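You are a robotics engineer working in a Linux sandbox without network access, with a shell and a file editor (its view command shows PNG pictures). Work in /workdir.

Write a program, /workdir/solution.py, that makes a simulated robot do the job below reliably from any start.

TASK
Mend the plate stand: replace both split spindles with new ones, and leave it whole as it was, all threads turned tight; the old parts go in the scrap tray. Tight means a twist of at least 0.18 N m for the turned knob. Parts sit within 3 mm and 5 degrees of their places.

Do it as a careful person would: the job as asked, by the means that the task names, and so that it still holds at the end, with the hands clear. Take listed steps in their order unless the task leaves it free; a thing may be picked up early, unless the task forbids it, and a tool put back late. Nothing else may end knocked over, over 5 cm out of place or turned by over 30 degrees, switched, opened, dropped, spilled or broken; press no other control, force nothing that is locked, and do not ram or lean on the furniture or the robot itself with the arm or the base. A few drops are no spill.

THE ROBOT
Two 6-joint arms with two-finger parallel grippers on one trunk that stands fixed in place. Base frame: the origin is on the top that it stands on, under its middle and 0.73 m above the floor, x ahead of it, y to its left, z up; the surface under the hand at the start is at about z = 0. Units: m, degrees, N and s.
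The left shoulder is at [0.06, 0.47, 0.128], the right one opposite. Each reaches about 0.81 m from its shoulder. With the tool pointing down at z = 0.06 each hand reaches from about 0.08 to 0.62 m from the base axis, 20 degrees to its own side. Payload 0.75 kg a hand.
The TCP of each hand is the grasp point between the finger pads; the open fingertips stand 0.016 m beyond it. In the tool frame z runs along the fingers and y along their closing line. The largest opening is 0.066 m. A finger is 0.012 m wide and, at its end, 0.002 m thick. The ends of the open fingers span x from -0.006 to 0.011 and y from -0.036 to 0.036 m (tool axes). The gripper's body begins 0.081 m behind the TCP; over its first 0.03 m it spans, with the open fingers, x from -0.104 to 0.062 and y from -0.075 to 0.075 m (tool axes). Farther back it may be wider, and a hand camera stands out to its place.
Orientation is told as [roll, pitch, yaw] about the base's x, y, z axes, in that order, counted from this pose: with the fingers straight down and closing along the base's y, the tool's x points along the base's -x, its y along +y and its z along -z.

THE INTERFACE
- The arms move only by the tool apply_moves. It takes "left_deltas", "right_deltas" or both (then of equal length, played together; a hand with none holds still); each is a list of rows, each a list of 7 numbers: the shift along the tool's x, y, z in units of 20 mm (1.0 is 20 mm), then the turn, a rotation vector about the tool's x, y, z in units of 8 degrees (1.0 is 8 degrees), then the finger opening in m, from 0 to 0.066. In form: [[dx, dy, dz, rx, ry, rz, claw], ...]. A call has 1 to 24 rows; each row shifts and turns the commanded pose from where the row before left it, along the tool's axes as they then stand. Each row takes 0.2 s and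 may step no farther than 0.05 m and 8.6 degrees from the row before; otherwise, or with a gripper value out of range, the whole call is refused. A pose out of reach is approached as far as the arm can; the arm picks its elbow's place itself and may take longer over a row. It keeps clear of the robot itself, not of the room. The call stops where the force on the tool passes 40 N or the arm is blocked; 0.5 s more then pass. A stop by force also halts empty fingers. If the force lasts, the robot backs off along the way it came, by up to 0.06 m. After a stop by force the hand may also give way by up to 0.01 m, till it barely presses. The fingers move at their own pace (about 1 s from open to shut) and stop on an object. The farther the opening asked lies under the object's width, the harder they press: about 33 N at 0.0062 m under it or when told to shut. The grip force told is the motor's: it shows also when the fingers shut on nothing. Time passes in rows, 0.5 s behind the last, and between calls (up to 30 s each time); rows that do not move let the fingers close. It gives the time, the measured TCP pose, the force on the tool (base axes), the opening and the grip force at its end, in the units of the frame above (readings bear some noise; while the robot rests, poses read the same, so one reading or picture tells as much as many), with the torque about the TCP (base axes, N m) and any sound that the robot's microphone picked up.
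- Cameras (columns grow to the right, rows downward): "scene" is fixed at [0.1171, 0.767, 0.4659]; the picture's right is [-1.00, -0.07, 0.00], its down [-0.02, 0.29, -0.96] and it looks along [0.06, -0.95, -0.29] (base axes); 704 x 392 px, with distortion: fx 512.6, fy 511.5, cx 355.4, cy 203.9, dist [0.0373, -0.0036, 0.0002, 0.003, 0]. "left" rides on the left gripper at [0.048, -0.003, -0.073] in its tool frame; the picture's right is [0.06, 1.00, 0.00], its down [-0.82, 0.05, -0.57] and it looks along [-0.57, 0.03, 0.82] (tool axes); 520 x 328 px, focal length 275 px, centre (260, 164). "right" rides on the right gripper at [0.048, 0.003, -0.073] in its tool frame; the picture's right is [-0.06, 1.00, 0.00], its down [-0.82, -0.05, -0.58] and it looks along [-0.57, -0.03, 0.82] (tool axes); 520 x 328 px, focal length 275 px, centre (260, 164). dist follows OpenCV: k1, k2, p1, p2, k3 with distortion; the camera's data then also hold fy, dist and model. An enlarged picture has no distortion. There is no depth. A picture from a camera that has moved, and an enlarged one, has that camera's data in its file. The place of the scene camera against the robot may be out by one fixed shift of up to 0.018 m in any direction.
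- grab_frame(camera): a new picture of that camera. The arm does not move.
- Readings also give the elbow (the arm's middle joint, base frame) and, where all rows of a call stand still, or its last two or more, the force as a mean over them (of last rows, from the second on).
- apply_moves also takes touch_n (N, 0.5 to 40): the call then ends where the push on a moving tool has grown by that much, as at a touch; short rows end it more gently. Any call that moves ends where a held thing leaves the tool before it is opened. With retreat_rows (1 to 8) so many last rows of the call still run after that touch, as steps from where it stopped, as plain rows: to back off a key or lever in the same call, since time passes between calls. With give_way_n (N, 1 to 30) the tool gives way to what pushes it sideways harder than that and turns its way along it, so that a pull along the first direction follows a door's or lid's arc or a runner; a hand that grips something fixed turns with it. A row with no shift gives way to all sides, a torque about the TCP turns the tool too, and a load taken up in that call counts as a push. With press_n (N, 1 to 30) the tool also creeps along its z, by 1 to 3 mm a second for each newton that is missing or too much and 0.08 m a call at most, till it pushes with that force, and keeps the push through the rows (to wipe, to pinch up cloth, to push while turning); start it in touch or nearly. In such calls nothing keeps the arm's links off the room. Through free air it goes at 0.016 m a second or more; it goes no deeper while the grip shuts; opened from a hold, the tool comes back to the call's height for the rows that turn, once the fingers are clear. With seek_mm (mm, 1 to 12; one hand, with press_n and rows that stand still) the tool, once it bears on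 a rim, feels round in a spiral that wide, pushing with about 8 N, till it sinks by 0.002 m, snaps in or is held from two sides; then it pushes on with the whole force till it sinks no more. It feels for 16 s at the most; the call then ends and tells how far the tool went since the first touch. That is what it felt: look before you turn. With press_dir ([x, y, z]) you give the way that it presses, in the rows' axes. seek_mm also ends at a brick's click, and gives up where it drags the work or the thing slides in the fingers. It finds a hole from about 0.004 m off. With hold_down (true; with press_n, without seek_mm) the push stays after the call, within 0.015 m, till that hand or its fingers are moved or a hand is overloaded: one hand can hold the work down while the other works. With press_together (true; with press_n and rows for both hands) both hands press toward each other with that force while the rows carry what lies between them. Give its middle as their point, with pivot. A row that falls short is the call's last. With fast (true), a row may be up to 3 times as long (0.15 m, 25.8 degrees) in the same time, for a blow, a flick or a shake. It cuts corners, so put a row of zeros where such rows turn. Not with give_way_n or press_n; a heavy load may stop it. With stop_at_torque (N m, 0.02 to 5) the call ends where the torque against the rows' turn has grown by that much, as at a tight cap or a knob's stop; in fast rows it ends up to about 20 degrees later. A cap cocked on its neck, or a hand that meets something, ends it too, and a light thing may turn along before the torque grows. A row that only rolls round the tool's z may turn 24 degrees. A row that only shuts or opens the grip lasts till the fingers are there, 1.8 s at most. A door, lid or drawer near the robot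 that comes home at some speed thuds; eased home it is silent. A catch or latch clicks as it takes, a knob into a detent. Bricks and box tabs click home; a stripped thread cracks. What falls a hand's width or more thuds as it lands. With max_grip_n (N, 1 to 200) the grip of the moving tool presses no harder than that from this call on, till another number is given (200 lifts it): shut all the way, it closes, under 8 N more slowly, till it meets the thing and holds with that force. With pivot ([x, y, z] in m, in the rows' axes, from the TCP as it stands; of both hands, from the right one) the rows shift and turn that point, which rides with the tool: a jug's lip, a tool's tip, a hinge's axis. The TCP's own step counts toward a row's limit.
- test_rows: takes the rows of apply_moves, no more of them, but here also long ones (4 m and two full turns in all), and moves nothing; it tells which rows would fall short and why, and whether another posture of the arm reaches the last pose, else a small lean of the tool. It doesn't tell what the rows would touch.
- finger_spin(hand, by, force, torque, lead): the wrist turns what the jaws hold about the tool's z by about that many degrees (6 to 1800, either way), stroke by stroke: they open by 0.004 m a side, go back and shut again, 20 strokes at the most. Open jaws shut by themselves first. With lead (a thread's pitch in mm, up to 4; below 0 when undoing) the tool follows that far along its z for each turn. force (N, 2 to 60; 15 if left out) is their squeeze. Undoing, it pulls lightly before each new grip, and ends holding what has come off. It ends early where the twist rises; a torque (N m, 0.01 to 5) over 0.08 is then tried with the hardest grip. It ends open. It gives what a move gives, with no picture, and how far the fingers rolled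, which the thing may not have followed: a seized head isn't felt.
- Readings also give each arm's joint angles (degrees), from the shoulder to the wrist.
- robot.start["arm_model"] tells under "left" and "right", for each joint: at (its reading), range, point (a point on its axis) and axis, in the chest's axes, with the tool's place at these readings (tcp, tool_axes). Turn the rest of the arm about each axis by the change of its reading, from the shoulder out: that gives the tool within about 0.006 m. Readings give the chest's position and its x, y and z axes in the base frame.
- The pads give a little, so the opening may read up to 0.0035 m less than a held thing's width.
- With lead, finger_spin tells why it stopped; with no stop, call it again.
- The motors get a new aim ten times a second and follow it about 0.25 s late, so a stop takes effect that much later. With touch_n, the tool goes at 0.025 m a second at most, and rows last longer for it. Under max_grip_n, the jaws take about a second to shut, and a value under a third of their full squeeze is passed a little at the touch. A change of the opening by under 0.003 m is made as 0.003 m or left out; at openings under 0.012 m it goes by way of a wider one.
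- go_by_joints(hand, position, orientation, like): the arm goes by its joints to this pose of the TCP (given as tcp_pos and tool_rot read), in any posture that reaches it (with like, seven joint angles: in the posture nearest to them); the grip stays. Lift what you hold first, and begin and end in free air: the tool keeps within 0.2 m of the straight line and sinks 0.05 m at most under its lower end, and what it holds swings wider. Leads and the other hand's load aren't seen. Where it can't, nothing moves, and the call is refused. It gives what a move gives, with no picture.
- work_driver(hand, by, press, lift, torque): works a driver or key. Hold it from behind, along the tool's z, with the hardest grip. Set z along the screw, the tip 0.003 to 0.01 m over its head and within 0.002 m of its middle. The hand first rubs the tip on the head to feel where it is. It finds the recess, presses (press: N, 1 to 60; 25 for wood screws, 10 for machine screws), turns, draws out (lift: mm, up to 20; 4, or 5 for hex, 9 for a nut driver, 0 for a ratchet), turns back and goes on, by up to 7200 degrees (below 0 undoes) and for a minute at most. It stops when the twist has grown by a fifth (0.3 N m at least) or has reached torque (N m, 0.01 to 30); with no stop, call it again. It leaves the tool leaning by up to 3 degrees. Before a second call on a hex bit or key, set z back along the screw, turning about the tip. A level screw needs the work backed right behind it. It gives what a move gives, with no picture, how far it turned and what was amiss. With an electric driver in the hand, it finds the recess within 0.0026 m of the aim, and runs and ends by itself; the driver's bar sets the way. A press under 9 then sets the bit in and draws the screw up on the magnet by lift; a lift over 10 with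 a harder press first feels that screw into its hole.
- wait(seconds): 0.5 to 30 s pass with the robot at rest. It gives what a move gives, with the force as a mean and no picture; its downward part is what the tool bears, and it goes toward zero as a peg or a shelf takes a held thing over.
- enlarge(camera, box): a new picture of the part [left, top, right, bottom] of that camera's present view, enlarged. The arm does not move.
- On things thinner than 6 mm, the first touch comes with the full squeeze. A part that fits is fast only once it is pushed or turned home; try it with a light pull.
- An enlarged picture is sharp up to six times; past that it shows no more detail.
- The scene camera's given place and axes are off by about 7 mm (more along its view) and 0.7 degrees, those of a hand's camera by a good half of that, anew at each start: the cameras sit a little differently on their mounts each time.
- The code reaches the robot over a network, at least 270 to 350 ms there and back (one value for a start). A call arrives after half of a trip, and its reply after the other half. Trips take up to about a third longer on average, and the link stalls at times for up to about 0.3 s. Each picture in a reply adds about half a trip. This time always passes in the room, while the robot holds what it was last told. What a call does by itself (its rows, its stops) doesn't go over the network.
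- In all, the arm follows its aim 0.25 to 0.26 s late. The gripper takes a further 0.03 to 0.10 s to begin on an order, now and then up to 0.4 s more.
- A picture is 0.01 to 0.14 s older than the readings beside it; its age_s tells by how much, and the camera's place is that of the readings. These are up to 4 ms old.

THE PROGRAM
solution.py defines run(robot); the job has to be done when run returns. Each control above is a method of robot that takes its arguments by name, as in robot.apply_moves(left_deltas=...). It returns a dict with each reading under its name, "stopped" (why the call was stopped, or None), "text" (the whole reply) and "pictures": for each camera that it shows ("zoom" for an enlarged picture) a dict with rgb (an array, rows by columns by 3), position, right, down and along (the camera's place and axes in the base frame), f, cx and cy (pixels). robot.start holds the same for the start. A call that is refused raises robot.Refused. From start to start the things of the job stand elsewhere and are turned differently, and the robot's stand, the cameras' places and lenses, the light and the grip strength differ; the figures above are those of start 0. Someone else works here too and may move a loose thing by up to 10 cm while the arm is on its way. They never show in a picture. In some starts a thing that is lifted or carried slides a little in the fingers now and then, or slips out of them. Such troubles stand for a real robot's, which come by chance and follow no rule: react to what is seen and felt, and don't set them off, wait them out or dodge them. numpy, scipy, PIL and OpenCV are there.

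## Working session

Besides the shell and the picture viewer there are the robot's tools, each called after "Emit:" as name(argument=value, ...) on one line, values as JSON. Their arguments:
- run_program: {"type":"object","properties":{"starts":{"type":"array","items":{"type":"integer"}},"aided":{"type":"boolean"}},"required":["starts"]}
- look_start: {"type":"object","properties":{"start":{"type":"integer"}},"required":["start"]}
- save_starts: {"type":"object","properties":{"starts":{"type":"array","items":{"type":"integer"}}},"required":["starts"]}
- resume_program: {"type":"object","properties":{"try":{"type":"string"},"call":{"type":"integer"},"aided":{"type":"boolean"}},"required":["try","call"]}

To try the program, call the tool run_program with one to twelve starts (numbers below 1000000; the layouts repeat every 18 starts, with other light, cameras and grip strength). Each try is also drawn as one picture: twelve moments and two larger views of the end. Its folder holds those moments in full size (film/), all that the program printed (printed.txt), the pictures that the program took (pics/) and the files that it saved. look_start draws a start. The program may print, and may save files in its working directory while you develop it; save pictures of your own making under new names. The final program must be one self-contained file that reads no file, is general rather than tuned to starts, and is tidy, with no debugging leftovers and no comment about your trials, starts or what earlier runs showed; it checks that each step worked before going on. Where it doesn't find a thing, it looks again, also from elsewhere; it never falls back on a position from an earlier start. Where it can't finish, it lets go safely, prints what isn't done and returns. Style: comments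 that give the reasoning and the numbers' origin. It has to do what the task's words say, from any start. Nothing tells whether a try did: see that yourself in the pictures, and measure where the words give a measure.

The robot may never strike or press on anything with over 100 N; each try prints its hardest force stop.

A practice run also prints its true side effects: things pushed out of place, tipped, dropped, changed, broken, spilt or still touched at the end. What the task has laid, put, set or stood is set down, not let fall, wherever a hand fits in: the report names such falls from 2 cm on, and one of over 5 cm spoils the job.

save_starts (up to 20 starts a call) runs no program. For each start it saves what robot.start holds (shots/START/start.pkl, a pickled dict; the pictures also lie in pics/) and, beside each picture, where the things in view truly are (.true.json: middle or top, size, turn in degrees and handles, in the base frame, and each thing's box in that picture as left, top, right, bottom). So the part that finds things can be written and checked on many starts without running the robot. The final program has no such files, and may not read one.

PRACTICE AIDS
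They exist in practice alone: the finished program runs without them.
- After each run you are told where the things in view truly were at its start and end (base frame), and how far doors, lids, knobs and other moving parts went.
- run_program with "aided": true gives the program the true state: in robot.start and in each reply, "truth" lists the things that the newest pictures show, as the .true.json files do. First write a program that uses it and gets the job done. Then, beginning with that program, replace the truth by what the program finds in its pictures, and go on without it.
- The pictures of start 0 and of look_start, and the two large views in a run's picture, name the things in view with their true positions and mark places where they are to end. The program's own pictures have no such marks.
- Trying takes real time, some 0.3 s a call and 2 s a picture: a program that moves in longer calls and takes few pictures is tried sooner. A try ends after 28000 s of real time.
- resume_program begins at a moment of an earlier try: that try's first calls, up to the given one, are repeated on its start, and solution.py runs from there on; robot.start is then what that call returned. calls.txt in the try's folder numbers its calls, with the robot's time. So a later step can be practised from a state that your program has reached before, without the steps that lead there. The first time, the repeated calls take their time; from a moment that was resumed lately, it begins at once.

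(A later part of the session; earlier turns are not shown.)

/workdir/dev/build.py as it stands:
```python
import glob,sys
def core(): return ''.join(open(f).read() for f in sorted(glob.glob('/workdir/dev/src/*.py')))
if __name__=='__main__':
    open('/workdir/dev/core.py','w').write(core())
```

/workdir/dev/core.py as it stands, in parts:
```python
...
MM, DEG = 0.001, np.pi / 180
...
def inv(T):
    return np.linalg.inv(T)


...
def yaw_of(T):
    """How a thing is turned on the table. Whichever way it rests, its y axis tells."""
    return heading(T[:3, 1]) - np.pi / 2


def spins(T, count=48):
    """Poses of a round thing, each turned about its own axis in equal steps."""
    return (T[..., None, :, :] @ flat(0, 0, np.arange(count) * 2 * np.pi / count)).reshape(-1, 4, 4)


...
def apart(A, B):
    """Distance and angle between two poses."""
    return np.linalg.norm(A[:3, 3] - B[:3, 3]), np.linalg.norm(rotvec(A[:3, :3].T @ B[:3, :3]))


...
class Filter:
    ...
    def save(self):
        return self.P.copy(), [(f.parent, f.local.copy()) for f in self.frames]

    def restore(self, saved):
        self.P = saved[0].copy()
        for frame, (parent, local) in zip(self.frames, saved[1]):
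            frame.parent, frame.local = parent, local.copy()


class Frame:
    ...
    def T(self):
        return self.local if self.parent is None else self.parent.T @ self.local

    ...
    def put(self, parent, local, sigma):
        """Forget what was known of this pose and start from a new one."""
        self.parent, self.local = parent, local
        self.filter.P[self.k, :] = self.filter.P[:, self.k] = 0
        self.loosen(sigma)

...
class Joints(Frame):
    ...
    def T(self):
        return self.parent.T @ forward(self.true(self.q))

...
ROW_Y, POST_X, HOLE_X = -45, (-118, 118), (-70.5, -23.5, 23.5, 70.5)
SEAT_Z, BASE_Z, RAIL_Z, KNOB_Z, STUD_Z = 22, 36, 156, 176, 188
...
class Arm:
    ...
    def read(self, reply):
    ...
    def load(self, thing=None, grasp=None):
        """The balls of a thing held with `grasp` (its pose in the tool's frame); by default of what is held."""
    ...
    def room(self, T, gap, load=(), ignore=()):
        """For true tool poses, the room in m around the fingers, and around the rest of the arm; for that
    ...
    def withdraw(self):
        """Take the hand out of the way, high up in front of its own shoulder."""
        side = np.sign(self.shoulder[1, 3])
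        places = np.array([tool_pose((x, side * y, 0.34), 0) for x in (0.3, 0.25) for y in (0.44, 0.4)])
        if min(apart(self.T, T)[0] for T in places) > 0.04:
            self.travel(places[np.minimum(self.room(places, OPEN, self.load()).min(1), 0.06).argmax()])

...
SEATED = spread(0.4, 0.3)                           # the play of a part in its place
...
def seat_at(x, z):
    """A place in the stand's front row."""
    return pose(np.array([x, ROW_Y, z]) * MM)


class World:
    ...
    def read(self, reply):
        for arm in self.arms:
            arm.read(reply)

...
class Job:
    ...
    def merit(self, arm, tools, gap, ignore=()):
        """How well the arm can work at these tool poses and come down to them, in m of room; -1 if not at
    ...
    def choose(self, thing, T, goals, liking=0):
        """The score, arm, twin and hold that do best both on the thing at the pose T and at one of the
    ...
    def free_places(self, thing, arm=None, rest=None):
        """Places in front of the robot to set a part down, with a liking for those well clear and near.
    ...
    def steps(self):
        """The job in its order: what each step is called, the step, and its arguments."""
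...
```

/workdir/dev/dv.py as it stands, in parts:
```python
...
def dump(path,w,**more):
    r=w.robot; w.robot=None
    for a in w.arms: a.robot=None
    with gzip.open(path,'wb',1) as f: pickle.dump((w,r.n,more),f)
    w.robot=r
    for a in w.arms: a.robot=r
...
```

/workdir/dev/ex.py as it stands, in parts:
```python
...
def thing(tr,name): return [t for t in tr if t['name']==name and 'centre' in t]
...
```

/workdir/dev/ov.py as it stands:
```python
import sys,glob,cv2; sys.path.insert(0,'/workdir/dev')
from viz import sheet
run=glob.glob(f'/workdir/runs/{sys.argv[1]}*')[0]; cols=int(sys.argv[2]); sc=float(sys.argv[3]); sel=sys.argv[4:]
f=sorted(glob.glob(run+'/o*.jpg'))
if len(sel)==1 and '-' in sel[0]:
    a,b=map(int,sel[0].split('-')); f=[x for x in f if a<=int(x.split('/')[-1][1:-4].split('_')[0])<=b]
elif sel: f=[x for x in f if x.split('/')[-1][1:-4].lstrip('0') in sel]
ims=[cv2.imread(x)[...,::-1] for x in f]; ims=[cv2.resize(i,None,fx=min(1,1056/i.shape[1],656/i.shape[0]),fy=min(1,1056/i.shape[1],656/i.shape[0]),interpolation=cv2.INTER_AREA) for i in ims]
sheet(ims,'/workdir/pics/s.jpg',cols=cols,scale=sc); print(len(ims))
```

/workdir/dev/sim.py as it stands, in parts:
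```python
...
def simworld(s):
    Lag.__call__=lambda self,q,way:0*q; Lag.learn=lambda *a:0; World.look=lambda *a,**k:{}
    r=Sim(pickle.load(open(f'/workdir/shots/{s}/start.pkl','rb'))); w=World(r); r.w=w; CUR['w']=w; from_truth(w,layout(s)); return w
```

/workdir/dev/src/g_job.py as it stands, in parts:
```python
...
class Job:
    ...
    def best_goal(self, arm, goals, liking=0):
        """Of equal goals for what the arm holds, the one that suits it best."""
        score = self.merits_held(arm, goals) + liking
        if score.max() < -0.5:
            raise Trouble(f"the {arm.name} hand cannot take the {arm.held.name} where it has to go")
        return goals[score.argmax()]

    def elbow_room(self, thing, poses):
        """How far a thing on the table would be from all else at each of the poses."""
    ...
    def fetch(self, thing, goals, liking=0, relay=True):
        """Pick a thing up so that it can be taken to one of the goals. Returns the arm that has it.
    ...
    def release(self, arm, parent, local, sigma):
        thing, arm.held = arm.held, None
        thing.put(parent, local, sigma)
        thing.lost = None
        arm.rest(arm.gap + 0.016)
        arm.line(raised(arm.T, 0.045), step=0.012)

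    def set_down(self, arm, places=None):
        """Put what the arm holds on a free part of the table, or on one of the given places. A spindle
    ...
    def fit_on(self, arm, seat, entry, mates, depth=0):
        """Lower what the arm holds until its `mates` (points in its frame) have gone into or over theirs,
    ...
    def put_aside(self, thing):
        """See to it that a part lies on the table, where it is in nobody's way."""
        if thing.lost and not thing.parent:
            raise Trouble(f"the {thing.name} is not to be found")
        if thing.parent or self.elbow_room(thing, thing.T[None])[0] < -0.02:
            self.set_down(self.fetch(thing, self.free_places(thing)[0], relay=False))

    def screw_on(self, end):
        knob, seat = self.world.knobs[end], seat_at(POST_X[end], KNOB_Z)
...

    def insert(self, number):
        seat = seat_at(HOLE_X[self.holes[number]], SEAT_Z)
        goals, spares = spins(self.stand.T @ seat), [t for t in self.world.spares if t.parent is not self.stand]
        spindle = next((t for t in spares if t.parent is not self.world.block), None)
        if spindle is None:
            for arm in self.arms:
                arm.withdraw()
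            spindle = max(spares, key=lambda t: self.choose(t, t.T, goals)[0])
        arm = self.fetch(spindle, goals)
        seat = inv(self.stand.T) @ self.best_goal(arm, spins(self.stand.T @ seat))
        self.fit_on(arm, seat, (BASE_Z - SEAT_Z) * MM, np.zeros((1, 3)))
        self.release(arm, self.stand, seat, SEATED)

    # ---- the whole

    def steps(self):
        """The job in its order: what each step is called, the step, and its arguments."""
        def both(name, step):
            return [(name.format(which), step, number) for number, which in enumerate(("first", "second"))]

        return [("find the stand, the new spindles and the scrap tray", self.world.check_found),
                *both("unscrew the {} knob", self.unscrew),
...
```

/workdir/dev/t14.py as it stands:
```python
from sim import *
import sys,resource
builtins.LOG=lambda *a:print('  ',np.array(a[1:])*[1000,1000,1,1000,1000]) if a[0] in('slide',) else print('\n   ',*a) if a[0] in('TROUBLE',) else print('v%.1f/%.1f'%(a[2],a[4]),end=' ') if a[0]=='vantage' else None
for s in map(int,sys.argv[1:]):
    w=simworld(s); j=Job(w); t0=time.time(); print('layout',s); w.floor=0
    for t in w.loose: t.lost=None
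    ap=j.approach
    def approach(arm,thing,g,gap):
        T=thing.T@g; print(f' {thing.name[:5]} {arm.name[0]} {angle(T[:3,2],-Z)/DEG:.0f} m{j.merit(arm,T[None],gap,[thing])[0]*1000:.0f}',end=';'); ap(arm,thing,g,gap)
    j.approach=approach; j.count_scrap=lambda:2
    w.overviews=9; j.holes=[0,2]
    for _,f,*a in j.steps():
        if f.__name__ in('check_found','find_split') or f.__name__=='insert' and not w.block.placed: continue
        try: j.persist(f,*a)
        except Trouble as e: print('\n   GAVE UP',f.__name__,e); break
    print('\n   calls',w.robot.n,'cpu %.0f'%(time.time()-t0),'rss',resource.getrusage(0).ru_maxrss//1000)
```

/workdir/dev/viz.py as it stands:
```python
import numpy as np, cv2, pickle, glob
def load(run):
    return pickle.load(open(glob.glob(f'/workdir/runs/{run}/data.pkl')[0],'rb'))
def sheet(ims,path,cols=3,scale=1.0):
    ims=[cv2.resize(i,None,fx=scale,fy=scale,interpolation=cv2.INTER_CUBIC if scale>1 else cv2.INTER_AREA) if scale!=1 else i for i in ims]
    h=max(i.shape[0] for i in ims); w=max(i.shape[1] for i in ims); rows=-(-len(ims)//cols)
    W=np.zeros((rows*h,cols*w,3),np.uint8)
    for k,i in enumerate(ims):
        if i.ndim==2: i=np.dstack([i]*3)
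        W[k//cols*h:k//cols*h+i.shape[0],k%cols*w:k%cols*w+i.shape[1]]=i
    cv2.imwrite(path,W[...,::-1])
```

```bash
cd /workdir/dev; export OPENBLAS_NUM_THREADS=1; cat > t38.py <<'EOF'
from sim import *
import sys
builtins.LOG=lambda *a:None
s=int(sys.argv[1])
w=simworld(s); j=Job(w); w.floor=0
for t in w.loose: t.lost=None
j.count_scrap=lambda:2; w.overviews=9; j.holes=[0,2]
for _,f,*a in j.steps():
    if f.__name__ in('check_found','find_split'): continue
    try: f(*a)
    except Trouble as e:
        traceback.print_exc(); dump('/tmp/f%d.gz'%s,w,job=j); break
for t in w.loose+w.spares: print(t.name,t.p*1000,yaw_of(t.T)/DEG)
EOF
python3 t38.py 9 2>&1 | tail -24 & python3 t38.py 2 2>&1 | tail -22; wait
```

```text
Traceback (most recent call last):
  File "/workdir/dev/t38.py", line 10, in <module>
    try: f(*a)
         ~^^^^
  File "/workdir/dev/core.py", line 1738, in unscrew
    self.put_aside(knob)
    ~~~~~~~~~~~~~~^^^^^^
  File "/workdir/dev/core.py", line 1745, in put_aside
    self.set_down(self.fetch(thing, self.free_places(thing)[0], relay=False))
                  ~~~~~~~~~~^^^^^^^^^^^^^^^^^^^^^^^^^^^^^^^^^^^^^^^^^^^^^^^^
  File "/workdir/dev/core.py", line 1493, in fetch
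    raise Trouble(f"no hand can take the {thing.name} where it has to go")
core.Trouble: no hand can take the knob where it has to go

During handling of the above exception, another exception occurred:

Traceback (most recent call last):
  File "/workdir/dev/t38.py", line 12, in <module>
    traceback.print_exc(); dump('/tmp/f%d.gz'%s,w,job=j); break
                           ~~~~^^^^^^^^^^^^^^^^^^^^^^^^^
  File "/workdir/dev/dv.py", line 54, in dump
    with gzip.open(path,'wb',1) as f: pickle.dump((w,r.n,more),f)
                                      ~~~~~~~~~~~^^^^^^^^^^^^^^^^
_pickle.PicklingError: Can't pickle <function <lambda> at 0x7f4cfa9485e0>: attribute lookup <lambda> on __main__ failed
  File "/workdir/dev/t38.py", line 10, in <module>
    try: f(*a)
         ~^^^^
  File "/workdir/dev/core.py", line 1875, in insert
    arm = self.fetch(spindle, goals)
  File "/workdir/dev/core.py", line 1490, in fetch
    self.set_down(self.fetch(thing, places, relay=False), places)
                  ~~~~~~~~~~^^^^^^^^^^^^^^^^^^^^^^^^^^^^
  File "/workdir/dev/core.py", line 1493, in fetch
    raise Trouble(f"no hand can take the {thing.name} where it has to go")
core.Trouble: no hand can take the new spindle where it has to go

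During handling of the above exception, another exception occurred:

Traceback (most recent call last):
  File "/workdir/dev/t38.py", line 12, in <module>
    traceback.print_exc(); dump('/tmp/f%d.gz'%s,w,job=j); break
                           ~~~~^^^^^^^^^^^^^^^^^^^^^^^^^
  File "/workdir/dev/dv.py", line 54, in dump
    with gzip.open(path,'wb',1) as f: pickle.dump((w,r.n,more),f)
                                      ~~~~~~~~~~~^^^^^^^^^^^^^^^^
_pickle.PicklingError: Can't pickle <function <lambda> at 0x7f4a316d05e0>: attribute lookup <lambda> on __main__ failed
```

```bash
cd /workdir/dev; export OPENBLAS_NUM_THREADS=1; sed -i "s/traceback.print_exc(); dump/print(e); del j.count_scrap; dump/" t38.py; python3 t38.py 9 2>&1 | tail -24 & python3 t38.py 2 2>&1 | tail -22; wait
```

```text
no hand can take the knob where it has to go
plate stand [219. -86.   0.] -95.0
knob [289.24 152.77   0.  ] -159.1753421051736
knob [ 336.16 -373.8     0.  ] -18.456571722120895
scrap tray [ 210. -305.    0.] -90.0
spindle block [135. 109.   0.] -85.0
leaflet [ 357.72 -197.82    4.  ] -83.0
new spindle [109.1  106.73   8.  ] -85.0
new spindle [160.9  111.27   8.  ] -85.0
no hand can take the new spindle where it has to go
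plate stand [256. -42.   0.] -100.0
top rail [182.13 288.71   0.  ] -168.75232124969
knob [273.84 190.57   0.  ] -100.87814685653798
knob [ 321.9  -361.06    0.  ] -57.412999683617016
scrap tray [ 160. -255.    0.] -90.0
spindle block [ 27. 145.   0.] -81.0
leaflet [388.06 -83.39   4.  ] -88.0
new spindle [  1.32 140.93   8.  ] -81.0
new spindle [223.93  35.24  22.  ] 80.00000000000001
```

```bash
cd /workdir/dev; export OPENBLAS_NUM_THREADS=1; cat > t39.py <<'EOF'
from sim import *
w,n,m=load('/tmp/f2.gz'); j=m['job']; t=w.spares[0]; how=STANDING
for arm in w.arms:
    print(arm.name,arm.T[:3,3])
    here=j.merit(arm,t.T@how.twins@how.holds[:,None],how.gap,[t])
    print('here',(here.max(1)*1000).round().astype(int).clip(-1))
    r=arm.room(t.T@how.twins@how.holds[:,None],how.gap,ignore=[t]); print((r.min(-1).max(1)*1000).round().astype(int).clip(-9))
    for h in(0,2):
        g=spins(w.stand.T@seat_at(HOLE_X[h],SEAT_Z)); print(h,(j.merit(arm,g@how.holds[:,None],how.gap,[t,w.spares[1]]).max(1)*1000).round().astype(int).clip(-1))
    P=j.free_places(t)[0][:60]
    print('tbl',(j.merit(arm,P@how.holds[:,None],how.gap,[t]).max(1)*1000).round().astype(int).clip(-1))
g=spins(w.stand.T@seat_at(HOLE_X[2],SEAT_Z))
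print([(round(j.choose(t,T,g)[0]*1000),*(T[:2,3]*1000).round().astype(int).tolist()) for T in P[:30]])
EOF
python3 t39.py
```

```text
left [0.3  0.44 0.34]
here [14 14 14 14 14 14 14 14 11 -1 -1 -1 -1 -1 -1 -1 -1 -1 -1 -1 -1 -1 -1 -1 -1 -1 10 14 14 14 14 14 14 14 14]
[31 42 47 57 66 66 51 34 16 -3 -9 -9 -9 -9 -9 -9 -9 -9 -9 -9 -9 -9 -9 -9 -9 -8 12 31 47 63 67 67 67 66 64]
0 [-1 -1 -1 -1 -1  4  7 10 10 11 13 14 14 14 14 14 14 14 14 14 13 12 12 11 10 11 10 11 11 10  7  4 -1 -1 -1]
2 [-1 -1 -1 -1 -1 -1 -1 -1 -1 -1 -1 -1  9 12 14 13 12 -1 10 13 14 14 14 14 14 14  9  5 -1 -1 -1 -1 -1 -1 -1]
tbl [-1 -1 -1 -1 -1 -1 -1 -1 -1 -1 -1 -1 -1 -1 -1 -1 -1 -1 -1 -1 -1 -1 -1 -1 -1 -1 -1 -1 -1 -1 -1 -1 -1 -1 -1]
right [ 0.3  -0.44  0.34]
here [-1 -1 -1 -1 -1 -1 -1 -1 -1 -1 -1 -1 -1 -1 -1 -1 -1 -1 -1 -1 -1 -1 -1 -1 -1 -1 -1 -1 -1 -1 -1 -1 -1 -1 -1]
[-4 -1 -3 -7 -9 -9 -9 -9 -9 -9 -9 -9 -9 -9 -9 -9 -9 -9 -9 -9 -9 -9 -9 -9 -9 -9 -9 -9 -9 -9 -9 -8 -3  0 -4]
0 [-1 -1 -1 -1 -1  5  7 10 10 10 10 11 13 14 14 14 13 12 13 14 14 14 14 14 14 14 10 11 11 11  8  5 -1 -1 -1]
2 [-1 -1 -1 -1  8 10 12 14 14 14 14 14 14 13 14 14 14 14 14 14 14 14 14 14 14 14 14 14 14 13 11  8 -1 -1 -1]
tbl [-1 -1 -1 -1 -1 -1 -1 -1 -1 -1 -1 -1 -1 -1 -1 -1 -1 -1 -1 -1 -1 -1 -1 -1 -1 -1 -1 -1 -1 -1 -1 -1 -1 -1 -1]
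[(8, 242, -342), (-1151, 169, 90), (-1151, 251, 389), (-1151, 171, 196), (-1302, 293, 132), (9, 367, -222), (-1151, 395, 189), (-1153, 179, 136), (10, 143, -340), (-1302, 95, -153), (-1151, 435, 325), (-1153, 232, -406), (-1151, 361, 251), (-1302, 109, -81), (-1151, 217, 246), (-1152, 174, 150), (-1151, 425, 255), (-1302, 97, -123), (-1302, 165, 58), (-1153, 252, 141), (-1152, 183, 163), (-1151, 267, 378), (-1302, 152, 98), (-1151, 351, 229), (-1151, 242, 393), (-1151, 114, 167), (-1151, 269, 368), (-1151, 396, 243), (-1152, 192, 187), (-1302, 150, -33)]
```

```bash
cd /workdir; python3 - <<'EOF'
p='dev/src/g_job.py'; s=open(p).read()
a=s.index("    def insert(self, number):"); b=s.index("    # ---- the whole")
s=s[:a]+'''    def pairing(self, spares, seats):
        """The score of putting these spindles into these seats in turn; the first narrows the way for the second."""
        saved, scores = self.world.filter.save(), []
        for spindle, seat in zip(spares, seats):
            scores.append(self.choose(spindle, spindle.T, spins(self.stand.T @ seat))[0])
            spindle.put(self.stand, seat, SEATED)
        self.world.filter.restore(saved)
        return min(scores) + 0.1 * sum(scores)

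    def insert(self, number):
        world = self.world
        spares = [t for t in world.spares if t.parent is not self.stand]
        if len(spares) < 2 - number:
            return
        seats = [seat_at(HOLE_X[hole], SEAT_Z) for hole in self.holes]
        seats = [seat for seat in seats if all(apart(t.T, self.stand.T @ seat)[0] > 0.01 for t in world.spares if t not in spares)]
        begun = [t for t in spares if t.parent is not world.block]
        for arm in self.arms:
            if not arm.held:
                arm.withdraw()
        spares, seats = max(itertools.product(itertools.permutations(begun or spares), itertools.permutations(seats)),
                            key=lambda option: self.pairing(*option))
        arm = self.fetch(spares[0], spins(self.stand.T @ seats[0]))
        seat = inv(self.stand.T) @ self.best_goal(arm, spins(self.stand.T @ seats[0]))
        self.fit_on(arm, seat, (BASE_Z - SEAT_Z) * MM, np.zeros((1, 3)))
        self.release(arm, self.stand, seat, SEATED)

'''+s[b:]
s=s.replace('''        if thing.parent or self.elbow_room(thing, thing.T[None])[0] < -0.02:
            self.set_down(self.fetch(thing, self.free_places(thing)[0], relay=False))
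''','''        if thing.parent or self.elbow_room(thing, thing.T[None])[0] < -0.02:
            holder = next((arm for arm in self.arms if arm.held is thing), None)
            self.set_down(holder or self.fetch(thing, self.free_places(thing)[0], relay=False))
''')
open(p,'w').write(s)
EOF
python3 dev/build.py; cd dev; export OPENBLAS_NUM_THREADS=1; (timeout 500 python3 t14.py 2 3 8 > /tmp/a.txt 2>&1 &) ; timeout 500 python3 t14.py 9 16 0 > /tmp/b.txt 2>&1; sleep 10; cut -c1-330 /tmp/a.txt /tmp/b.txt | grep -v '^ *$' | sed 's/v[01]\.[0-9]\/[01]\.[0-9] //g'
```

```text
layout 2
 knob l 0 m13; knob r 0 m14; top r l 5 m13; old s r 60 m11; old s r 40 m14; new s l 30 m14; new s l 50 m14; top r l 5 m13; knob l 0 m14; knob r 0 m14;
   calls 384 cpu 17 rss 114
layout 3
   [ 26.15  15.   -14.17  75.14  73.64]
 plate r 20 m8; knob l 0 m11; knob r 0 m12; top r l 40 m12; old s r 40 m14; old s r 40 m14; new s l 10 m14; new s r 50 m14; top r l 40 m12; knob l 0 m14; knob r 0 m14; plate r 20 m8;
   calls 407 cpu 25 rss 124
layout 8
 knob l 0 m13; knob r 0 m14; top r r 0 m14; old s r 25 m13; old s r 15 m14; new s r 15 m14; new s l 15 m14; top r r 0 m13; knob l 0 m14; knob r 0 m14;
   calls 384 cpu 23 rss 124
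layout 9
 knob l 0 m11; knob r 0 m14; top r l 35 m12; old s r 40 m14; old s r 50 m14; new s l 35 m14; new s l 20 m14; top r l 35 m12; knob l 0 m14; knob r 0 m14;
   calls 385 cpu 18 rss 114
layout 16
   [ 2.39 -1.72 -5.68 24.94 23.6 ]
 plate r 20 m8; knob l 0 m11; knob r 0 m13; top r r 35 m13; old s r 40 m14; old s r 40 m14; new s r 45 m14; new s l 10 m14; top r r 35 m12; knob l 0 m14; knob r 0 m14;
   calls 394 cpu 20 rss 124
layout 0
 knob l 0 m12; knob r 0 m14; top r r 0 m13; old s r 45 m10; old s r 45 m14; new s l 15 m14; new s r 40 m14; top r r 0 m13; knob l 0 m14; knob r 0 m14;
   calls 379 cpu 20 rss 124
```

Emit:
run_program(starts=[301,302], aided=true)

```text
start 301: the program ran to its end; ended at 1446 s after 763 calls; force stops 0; side effects: none; picture: runs/042_start301/film.png
truly, at the start (base frame, m): plate stand middle [0.24, -0.037, 0.094], turned -99.0 degrees; top rail middle [0.196, -0.031, 0.166], turned -99.0 degrees; spindle middle [0.212, 0.169, 0.082], turned -62.0 degrees; spindle middle [0.2, -0.007, 0.096], turned -99.0 degrees; spindle middle [0.258, 0.193, 0.082], turned 38.0 degrees; spindle middle [0.185, -0.1, 0.096], turned -99.0 degrees; turned knob middle [0.214, 0.086, 0.193], turned -99.0 degrees; turned knob middle [0.178, -0.147, 0.193], turned -99.0 degrees; split spindle middle [0.207, 0.039, 0.096], turned -99.0 degrees; split spindle middle [0.192, -0.054, 0.096], turned -99.0 degrees; scrap tray top [0.26, -0.255, 0.004], turned -90.0 degrees; spindle block middle [0.235, 0.181, 0.011], turned -62.0 degrees; plate stand leaflet middle [0.51, -0.055, 0.133], turned -77.0 degrees; scrap tray middle [0.26, -0.255, 0.015], turned -90.0 degrees
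truly, at the end (base frame, m): plate stand middle [0.238, -0.036, 0.094], turned -97.0 degrees; top rail middle [0.193, -0.03, 0.166], turned -97.0 degrees; spindle middle [0.19, -0.053, 0.096], turned 37.0 degrees; spindle middle [0.196, -0.007, 0.096], turned -97.0 degrees; spindle middle [0.202, 0.04, 0.096], turned -29.0 degrees; spindle middle [0.184, -0.1, 0.096], turned -97.0 degrees; turned knob middle [0.209, 0.087, 0.193], turned -136.0 degrees; turned knob middle [0.178, -0.147, 0.193], turned -14.0 degrees; split spindle middle [0.266, -0.271, 0.01], turned 89.0 degrees; split spindle middle [0.259, -0.238, 0.011], turned -97.0 degrees; scrap tray middle [0.26, -0.255, 0.015], turned -90.0 degrees; spindle block middle [0.236, 0.18, 0.011], turned -62.0 degrees
763 calls 1446 s; cpu 156 ['#339 a move of the left hand was refused: row 1 steps farther than a row can; nothing moved']

start 302: the program ran to its end; ended at 1307 s after 658 calls; force stops 0; side effects: none; picture: runs/042_start302/film.png
truly, at the start (base frame, m): plate stand middle [0.246, -0.075, 0.094], turned -139.0 degrees; top rail middle [0.217, -0.041, 0.166], turned -139.0 degrees; spindle middle [0.313, 0.133, 0.082], turned -97.0 degrees; spindle middle [0.234, -0.025, 0.096], turned -139.0 degrees; spindle middle [0.365, 0.127, 0.082], turned 3.0 degrees; spindle middle [0.163, -0.087, 0.096], turned -139.0 degrees; turned knob middle [0.306, 0.036, 0.193], turned -139.0 degrees; turned knob middle [0.127, -0.118, 0.193], turned -139.0 degrees; split spindle middle [0.27, 0.005, 0.096], turned -139.0 degrees; split spindle middle [0.199, -0.056, 0.096], turned -139.0 degrees; scrap tray top [0.31, -0.305, 0.004], turned -90.0 degrees; spindle block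 middle [0.339, 0.13, 0.011], turned -97.0 degrees; scrap tray middle [0.31, -0.305, 0.015], turned -90.0 degrees; plate stand leaflet middle [0.633, 0.001, 0.133], turned -81.0 degrees
truly, at the end (base frame, m): plate stand middle [0.25, -0.071, 0.094], turned -129.0 degrees; top rail middle [0.215, -0.044, 0.166], turned -129.0 degrees; spindle middle [0.2, -0.061, 0.096], turned -34.0 degrees; spindle middle [0.23, -0.025, 0.096], turned -129.0 degrees; spindle middle [0.26, 0.012, 0.096], turned -4.0 degrees; spindle middle [0.171, -0.098, 0.096], turned -129.0 degrees; turned knob middle [0.289, 0.049, 0.193], turned 94.0 degrees; turned knob middle [0.141, -0.135, 0.193], turned 135.0 degrees; split spindle middle [0.311, -0.297, 0.01], turned 80.0 degrees; split spindle middle [0.309, -0.332, 0.011], turned -85.0 degrees; scrap tray top [0.31, -0.305, 0.004], turned -90.0 degrees; scrap tray middle [0.31, -0.305, 0.015], turned -90.0 degrees
658 calls 1307 s; cpu 146
```

```bash
cd /workdir; for s in 301 302; do echo == $s; grep -E "DID|TROUBLE|scrap|tight|slid|reconsider" runs/042_start$s/log.txt | cut -c1-210; done; grep -B12 -A8 TROUBLE runs/042_start301/log.txt | cut -c1-200 | head -50; sed -n 338,341p runs/042_start301/calls.txt | cut -c1-300
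```

```text
== 301
#0 reconsider plate stand True [0.58 0.58 0.57] 0.184
#0 reconsider scrap tray True [0.18 0.12 0.12] 0.336
#0 reconsider spindle block True [0.65 0.63 0.39] 0.289
#0 reconsider leaflet True [0.17 0.15 0.09] 0.372
#0 STEP find the stand, the new spindles and the scrap tray
#5 reconsider plate stand True [0.5  0.5  0.49 0.5  0.31 0.2 ] 0.007
#5 reconsider scrap tray True [0.3  0.13 0.02] 0.347
#5 reconsider spindle block True [0.59 0.59 0.57 0.49 0.44 0.08] 0.006
#5 reconsider leaflet True [0.17 0.1  0.07] 0.427
#6 reconsider scrap tray True [0.35 0.18 0.09] 0.345
#6 reconsider leaflet True [0.68 0.67 0.03] 0.585
#11 reconsider scrap tray True [0.69 0.63 0.31] 0.366
#11 reconsider leaflet True [0.78 0.78 0.78 0.78 0.51 0.26] 0.011
#16 reconsider scrap tray True [0.88 0.88 0.9  0.87 0.61 0.18] 0.005
#21 DID 0 check_found 81  stand 2/0 | scrap tray: no truth |  block 2/-0 | eaflet 1/-0
#94 DID 1 unscrew 152  stand 1/-1 | knob 2/-0 | p tray 1/-0 |  block 2/-0 | eaflet 2/-1
#172 DID 2 unscrew 152  stand 2/0 | knob 2/-0 | knob 5/14 | p tray 2/0 |  block 2/-0 | eaflet 4/-0
#196 DID 3 put_aside 44  stand 3/0 | p rail 5/-0 | knob 2/-0 | knob 5/14 | p tray 3/0 |  block 2/-0 | eaflet 4/0
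#196 DID 4 find_split 0  stand 3/0 | p rail 5/-0 | knob 2/-0 | knob 5/14 | p tray 3/0 |  block 2/-0 | eaflet 4/0
#196 STEP lay the first split spindle in the scrap tray
#214 reconsider old spindle False [0.31 0.32 0.29] 0.001
#222 reconsider plate stand False [0.38 0.39 0.39 0.39 0.38 0.02] 0.0
#222 reconsider scrap tray False [0.63 0.61 0.39] 0.007
#222 scrap 1.0 1.482
#222 DID 5 scrap 62  stand 4/0 | p rail 5/-0 | knob 3/-0 | knob 4/14 | p tray 4/0 |  block 3/0 | eaflet 5/-0
#222 STEP lay the second split spindle in the scrap tray
#246 scrap 1.0 4.114
#246 DID 6 scrap 48  stand 4/1 | p rail 5/-0 | knob 3/-0 | knob 4/14 | p tray 6/0 |  block 3/0 | eaflet 4/-0
#265 reconsider new spindle False [0.33 0.35 0.34] 0.006
#272 reconsider new spindle False [0.44 0.35 0.38] 0.006
#320 reconsider new spindle False [0.25 0.29 0.27] 0.001
#338 reconsider new spindle False [0.56 0.37 0.25] 0.024
#339 TROUBLE insert a move of the left hand was refused: row 1 steps farther than a row can; nothing moved
#351 reconsider new spindle False [0.61 0.61 0.45] 0.024
#352 reconsider new spindle False [0.51 0.35 0.34] 0.023
#357 reconsider new spindle False [0.63 0.65 0.62] 0.019
#358 reconsider new spindle False [0.57 0.4  0.27] 0.02
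#361 reconsider new spindle False [0.67 0.54 0.58] 0.019
#362 reconsider new spindle False [0.46 0.25 0.17] 0.017
#370 reconsider new spindle False [0.62 0.52 0.51] 0.018
#371 reconsider new spindle False [0.53 0.4  0.4 ] 0.019
#379 reconsider new spindle False [0.65 0.64 0.56] 0.018
#380 reconsider new spindle False [0.54 0.38 0.22] 0.017
#388 reconsider new spindle False [0.48 0.5  0.45] 0.021
#389 reconsider new spindle False [0.44 0.26 0.31] 0.007
#398 reconsider new spindle False [0.35 0.3  0.11] 0.007
#407 reconsider new spindle False [0.33 0.37 0.35] 0.001
#411 reconsider new spindle False [0.3  0.33 0.31] 0.001
#415 reconsider new spindle False [0.37 0.35 0.27] 0.003
#419 reconsider new spindle False [0.32 0.35 0.34] 0.001
#421 DID 7 insert 279  stand 4/0 | p rail 5/-0 | knob 2/-0 | knob 4/14 | p tray 5/-1 |  block 2/1 | eaflet 5/-0
#440 reconsider new spindle False [0.53 0.43 0.47] 0.007
#479 reconsider new spindle False [0.49 0.48 0.39] 0.005
#485 DID 8 insert 109  stand 4/0 | p rail 5/-0 | knob 3/-0 | knob 4/14 | p tray 2/1 |  block 2/-0 | eaflet 5/-0
#542 DID 9 replace_rail 98  stand 4/0 | knob 2/-0 | knob 4/14 | p tray 6/0 |  block 3/-0 | eaflet 6/0
#542 STEP screw the first knob on tight
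#649 tight 0.098 [0.23 0.2  0.13 0.14 0.32 0.43]
#653 DID 10 screw_on 211  stand 3/-0 | knob 4/14 | p tray 6/-0 |  block 3/-0 | eaflet 4/-0
#653 STEP screw the second knob on tight
#756 tight 0.084 [0.33 0.38 0.38]
#760 DID 11 screw_on 196  stand 3/-0 | p tray 3/-0 |  block 3/-0 | eaflet 4/-0
#760 STEP slide the stand back, if it was moved
#760 slid 0.0 0.0
#760 DID 12 slide_back 0  stand 3/-0 | p tray 3/-0 |  block 3/-0 | eaflet 4/-0
== 302
#0 reconsider plate stand True [0.53 0.29 0.05] 0.261
#0 reconsider scrap tray True [0.77 0.74 0.67] 0.442
#0 reconsider spindle block True [0.55 0.55 0.51] 0.385
#0 reconsider leaflet True [0.04 0.04 0.02] 0.486
#0 STEP find the stand, the new spindles and the scrap tray
#6 reconsider plate stand True [0.48 0.48 0.48 0.49 0.21 0.01] 0.01
#6 reconsider scrap tray True [0.94 0.94 0.9  0.88 0.86 0.67] 0.007
#6 reconsider spindle block True [0.55 0.57 0.55 0.55 0.55 0.09] 0.005
#6 reconsider leaflet True [0.04 0.02 0.01] 0.388
#7 reconsider leaflet True [0.06 0.04 0.03] 0.436
#14 reconsider leaflet True [0.02 0.01 0.01] 0.666
#20 reconsider plate stand False [0.39 0.39 0.39 0.39 0.39 0.25] 0.001
#20 reconsider leaflet True [ 0.54  0.37 -0.  ] 0.694
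#26 reconsider leaflet True [0.72 0.72 0.72 0.09 0.02 0.01] 0.006
#26 DID 0 check_found 108  stand 5/0 | scrap tray: no truth |  block 5/1 | eaflet 3/1
#26 slide 0.02 -0.002 5.933 0.044 0.044
#32 reconsider scrap tray False [0.39 0.39 0.35 0.19 0.11 0.08] 0.003
#132 DID 1 unscrew 212  stand 4/-0 | knob 1/18 | p tray 5/0 |  block 5/1 | eaflet 7/1
#208 reconsider plate stand False [0.39 0.44 0.4  0.09 0.02 0.02] 0.002
#214 reconsider plate stand False [0.4  0.4  0.39 0.03 0.01 0.  ] 0.001
#214 DID 2 unscrew 168  stand 4/1 | knob 1/18 | knob 4/7 | p tray 7/1 |  block 4/1 | eaflet 8/1
#236 DID 3 put_aside 42  stand 3/1 | p rail 0/0 | knob 1/18 | knob 4/7 | p tray 8/1 |  block 4/1 | eaflet 8/1
#236 DID 4 find_split 0  stand 3/1 | p rail 0/0 | knob 1/18 | knob 4/7 | p tray 8/1 |  block 4/1 | eaflet 8/1
#236 STEP lay the first split spindle in the scrap tray
#253 reconsider old spindle False [0.29 0.32 0.27] 0.009
#260 scrap 1.0 1.679
#260 DID 5 scrap 50  stand 3/1 | p rail 1/0 | knob 1/18 | knob 4/7 | p tray 6/1 |  block 3/1 | eaflet 5/1
#260 STEP lay the second split spindle in the scrap tray
#276 reconsider old spindle False [0.44 0.34 0.35] 0.019
#284 scrap 1.0 3.343
#284 DID 6 scrap 52  stand 2/0 | p rail 1/0 | knob 1/18 | knob 4/7 | p tray 6/0 |  block 3/1 | eaflet 4/1
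#302 reconsider new spindle False [0.37 0.39 0.36] 0.001
#308 reconsider top rail False [0.36 0.39 0.35 0.11 0.04] 0.0
#309 reconsider new spindle False [0.33 0.28 0.2 ] 0.003
#318 reconsider top rail False [0.35 0.38 0.37 0.06 0.02 0.01] 0.0
#319 reconsider new spindle False [0.34 0.27 0.3 ] 0.002
#322 reconsider top rail False [0.36 0.4  0.39 0.09 0.09 0.03] 0.0
#323 reconsider new spindle False [0.33 0.33 0.26] 0.002
#325 DID 7 insert 80  stand 3/1 | p rail 0/0 | knob 1/18 | knob 4/7 | p tray 6/0 |  block 3/0 | eaflet 5/1
#350 reconsider top rail False [0.41 0.41 0.39] 0.0
#351 reconsider scrap tray False [0.29 0.2  0.18 0.09] 0.002
#367 reconsider top rail False [0.4  0.38 0.38 0.08 0.05 0.01] 0.0
#370 DID 8 insert 83  stand 3/1 | p rail 0/0 | knob 1/18 | knob 4/7 | p tray 1/1 |  block 2/1 | eaflet 5/1
#421 DID 9 replace_rail 81  stand 3/1 | knob 1/18 | knob 4/7 | p tray 1/1 |  block 2/1 | eaflet 6/1
#421 STEP screw the first knob on tight
#530 tight 0.1 [0.32 0.38 0.41]
#534 DID 10 screw_on 199  stand 3/0 | knob 4/7 | p tray 1/1 |  block 3/1 | eaflet 7/1
#534 STEP screw the second knob on tight
#578 reconsider scrap tray False [ 0.37  0.3   0.3   0.01 -0.  ] 0.003
#627 reconsider scrap tray False [0.43 0.37 0.18] 0.0
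#650 tight 0.082 [0.19 0.37 0.42]
#654 DID 11 screw_on 214  stand 3/1 | p tray 5/-1 |  block 3/1 | eaflet 8/1
#654 STEP slide the stand back, if it was moved
#654 slid 0.015 5.956
#654 DID 12 slide_back 0  stand 3/1 | p tray 5/-1 |  block 3/1 | eaflet 8/1
#281 land 0 [ 0.37 -2.83 19.47] [ 0.59 -4.31 19.4 ]
#282 down [ 1.03 -7.01 19.08]
#296 land 1 [ 0.01  0.73 15.43] [ 0.65 -1.25 14.89]
#297 down [ 1.02 -4.9  14.72]
#299 vantage 200 0.833 [ 0.34  0.89 -0.31] 0.342
#314 land 2 [ 1.14  1.68 16.31] [-0.48 -0.9  13.88]
#315 down [ 0.06 -2.81 13.97]
#320 reconsider new spindle False [0.25 0.29 0.27] 0.001
#328 land 3 [ 0.93  3.09 16.58] [ 0.94  1.3  13.71]
#329 down [ 1.81 -2.35 13.63]
#331 vantage 200 1.0 [-0.67  0.15 -0.73] 0.683
#338 reconsider new spindle False [0.56 0.37 0.25] 0.024
#339 TROUBLE insert a move of the left hand was refused: row 1 steps farther than a row can; nothing moved
Traceback (most recent call last):
  File "/workdir/dev/dv.py", line 39, in g
    s.n+=1; r=f(**k); s.t=r.get('time_s',s.t)
              ~^^^^^
338 703.8 s grab_frame
339 707.4 s apply_moves
340 712.9 s apply_moves
341 715.7 s apply_moves
```

View /workdir/runs/042_start301/film.png

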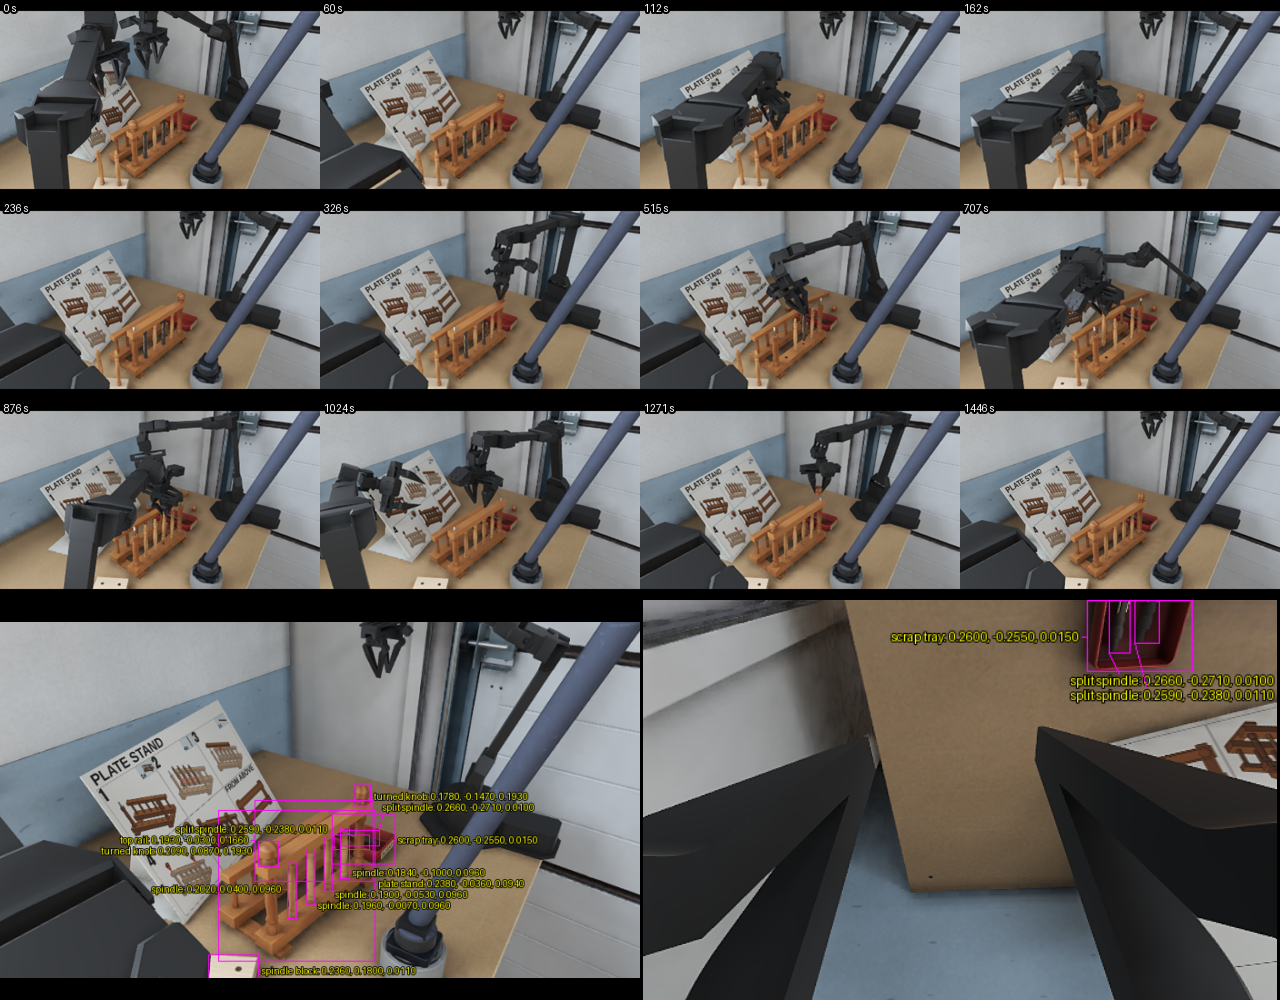

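```bash
cd /workdir; sed -n '/DID 6/,/DID 7/p' runs/042_start301/log.txt | grep -v '^ ' | grep -v Trace | cut -c1-110 | head -70; python3 dev/ov.py 042_start301 4 0.5 262-340
```

```text
#246 DID 6 scrap 48  stand 4/1 | p rail 5/-0 | knob 3/-0 | knob 4/14 | p tray 6/0 |  block 3/0 | eaflet 4/-0
#246 STEP put the first new spindle in
#265 reconsider new spindle False [0.33 0.35 0.34] 0.006
#266 vantage 200 1.0 [-0.5   0.65 -0.57] 0.501
#272 reconsider new spindle False [0.44 0.35 0.38] 0.006
#281 land 0 [ 0.37 -2.83 19.47] [ 0.59 -4.31 19.4 ]
#282 down [ 1.03 -7.01 19.08]
#296 land 1 [ 0.01  0.73 15.43] [ 0.65 -1.25 14.89]
#297 down [ 1.02 -4.9  14.72]
#299 vantage 200 0.833 [ 0.34  0.89 -0.31] 0.342
#314 land 2 [ 1.14  1.68 16.31] [-0.48 -0.9  13.88]
#315 down [ 0.06 -2.81 13.97]
#320 reconsider new spindle False [0.25 0.29 0.27] 0.001
#328 land 3 [ 0.93  3.09 16.58] [ 0.94  1.3  13.71]
#329 down [ 1.81 -2.35 13.63]
#331 vantage 200 1.0 [-0.67  0.15 -0.73] 0.683
#338 reconsider new spindle False [0.56 0.37 0.25] 0.024
#339 TROUBLE insert a move of the left hand was refused: row 1 steps farther than a row can; nothing moved
Refused: row 1 steps farther than a row can; nothing moved

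The above exception was the direct cause of the following exception:

core.Trouble: a move of the left hand was refused: row 1 steps farther than a row can; nothing moved
#346 vantage 200 1.0 [-0.7   0.66 -0.25] 0.853
#351 reconsider new spindle False [0.61 0.61 0.45] 0.024
#352 reconsider new spindle False [0.51 0.35 0.34] 0.023
#354 land 0 [ 0.13 -0.43 16.1 ] [ 0.98  0.08 12.48]
#355 down [ 0.79 -1.89  9.7 ]
#357 reconsider new spindle False [0.63 0.65 0.62] 0.019
#358 reconsider new spindle False [0.57 0.4  0.27] 0.02
#358 seen [ 2.26 -1.53  8.24]
#361 reconsider new spindle False [0.67 0.54 0.58] 0.019
#362 reconsider new spindle False [0.46 0.25 0.17] 0.017
#362 push [-1.04 -3.75  8.11] True
#370 reconsider new spindle False [0.62 0.52 0.51] 0.018
#371 reconsider new spindle False [0.53 0.4  0.4 ] 0.019
#371 push [ 1.09 -2.39  8.18] True
#379 reconsider new spindle False [0.65 0.64 0.56] 0.018
#380 reconsider new spindle False [0.54 0.38 0.22] 0.017
#380 push [ 0.92 -4.35  7.06] True
#388 reconsider new spindle False [0.48 0.5  0.45] 0.021
#389 reconsider new spindle False [0.44 0.26 0.31] 0.007
#389 push [ -1.86 -23.31  10.84] True
#398 reconsider new spindle False [0.35 0.3  0.11] 0.007
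#398 push [-1.21 -9.5  16.42] True
#407 reconsider new spindle False [0.33 0.37 0.35] 0.001
#407 push [ 0.94 -1.61 13.12] False
#411 reconsider new spindle False [0.3  0.33 0.31] 0.001
#411 push [-0.43 -0.34  6.47] False
#415 reconsider new spindle False [0.37 0.35 0.27] 0.003
#415 push [-0.8  -0.39  2.15] False
#419 reconsider new spindle False [0.32 0.35 0.34] 0.001
#419 push [ 0.05 -0.37  0.96] True
#421 DID 7 insert 279  stand 4/0 | p rail 5/-0 | knob 2/-0 | knob 4/14 | p tray 5/-1 |  block 2/1 | eaflet 5/-
11
```

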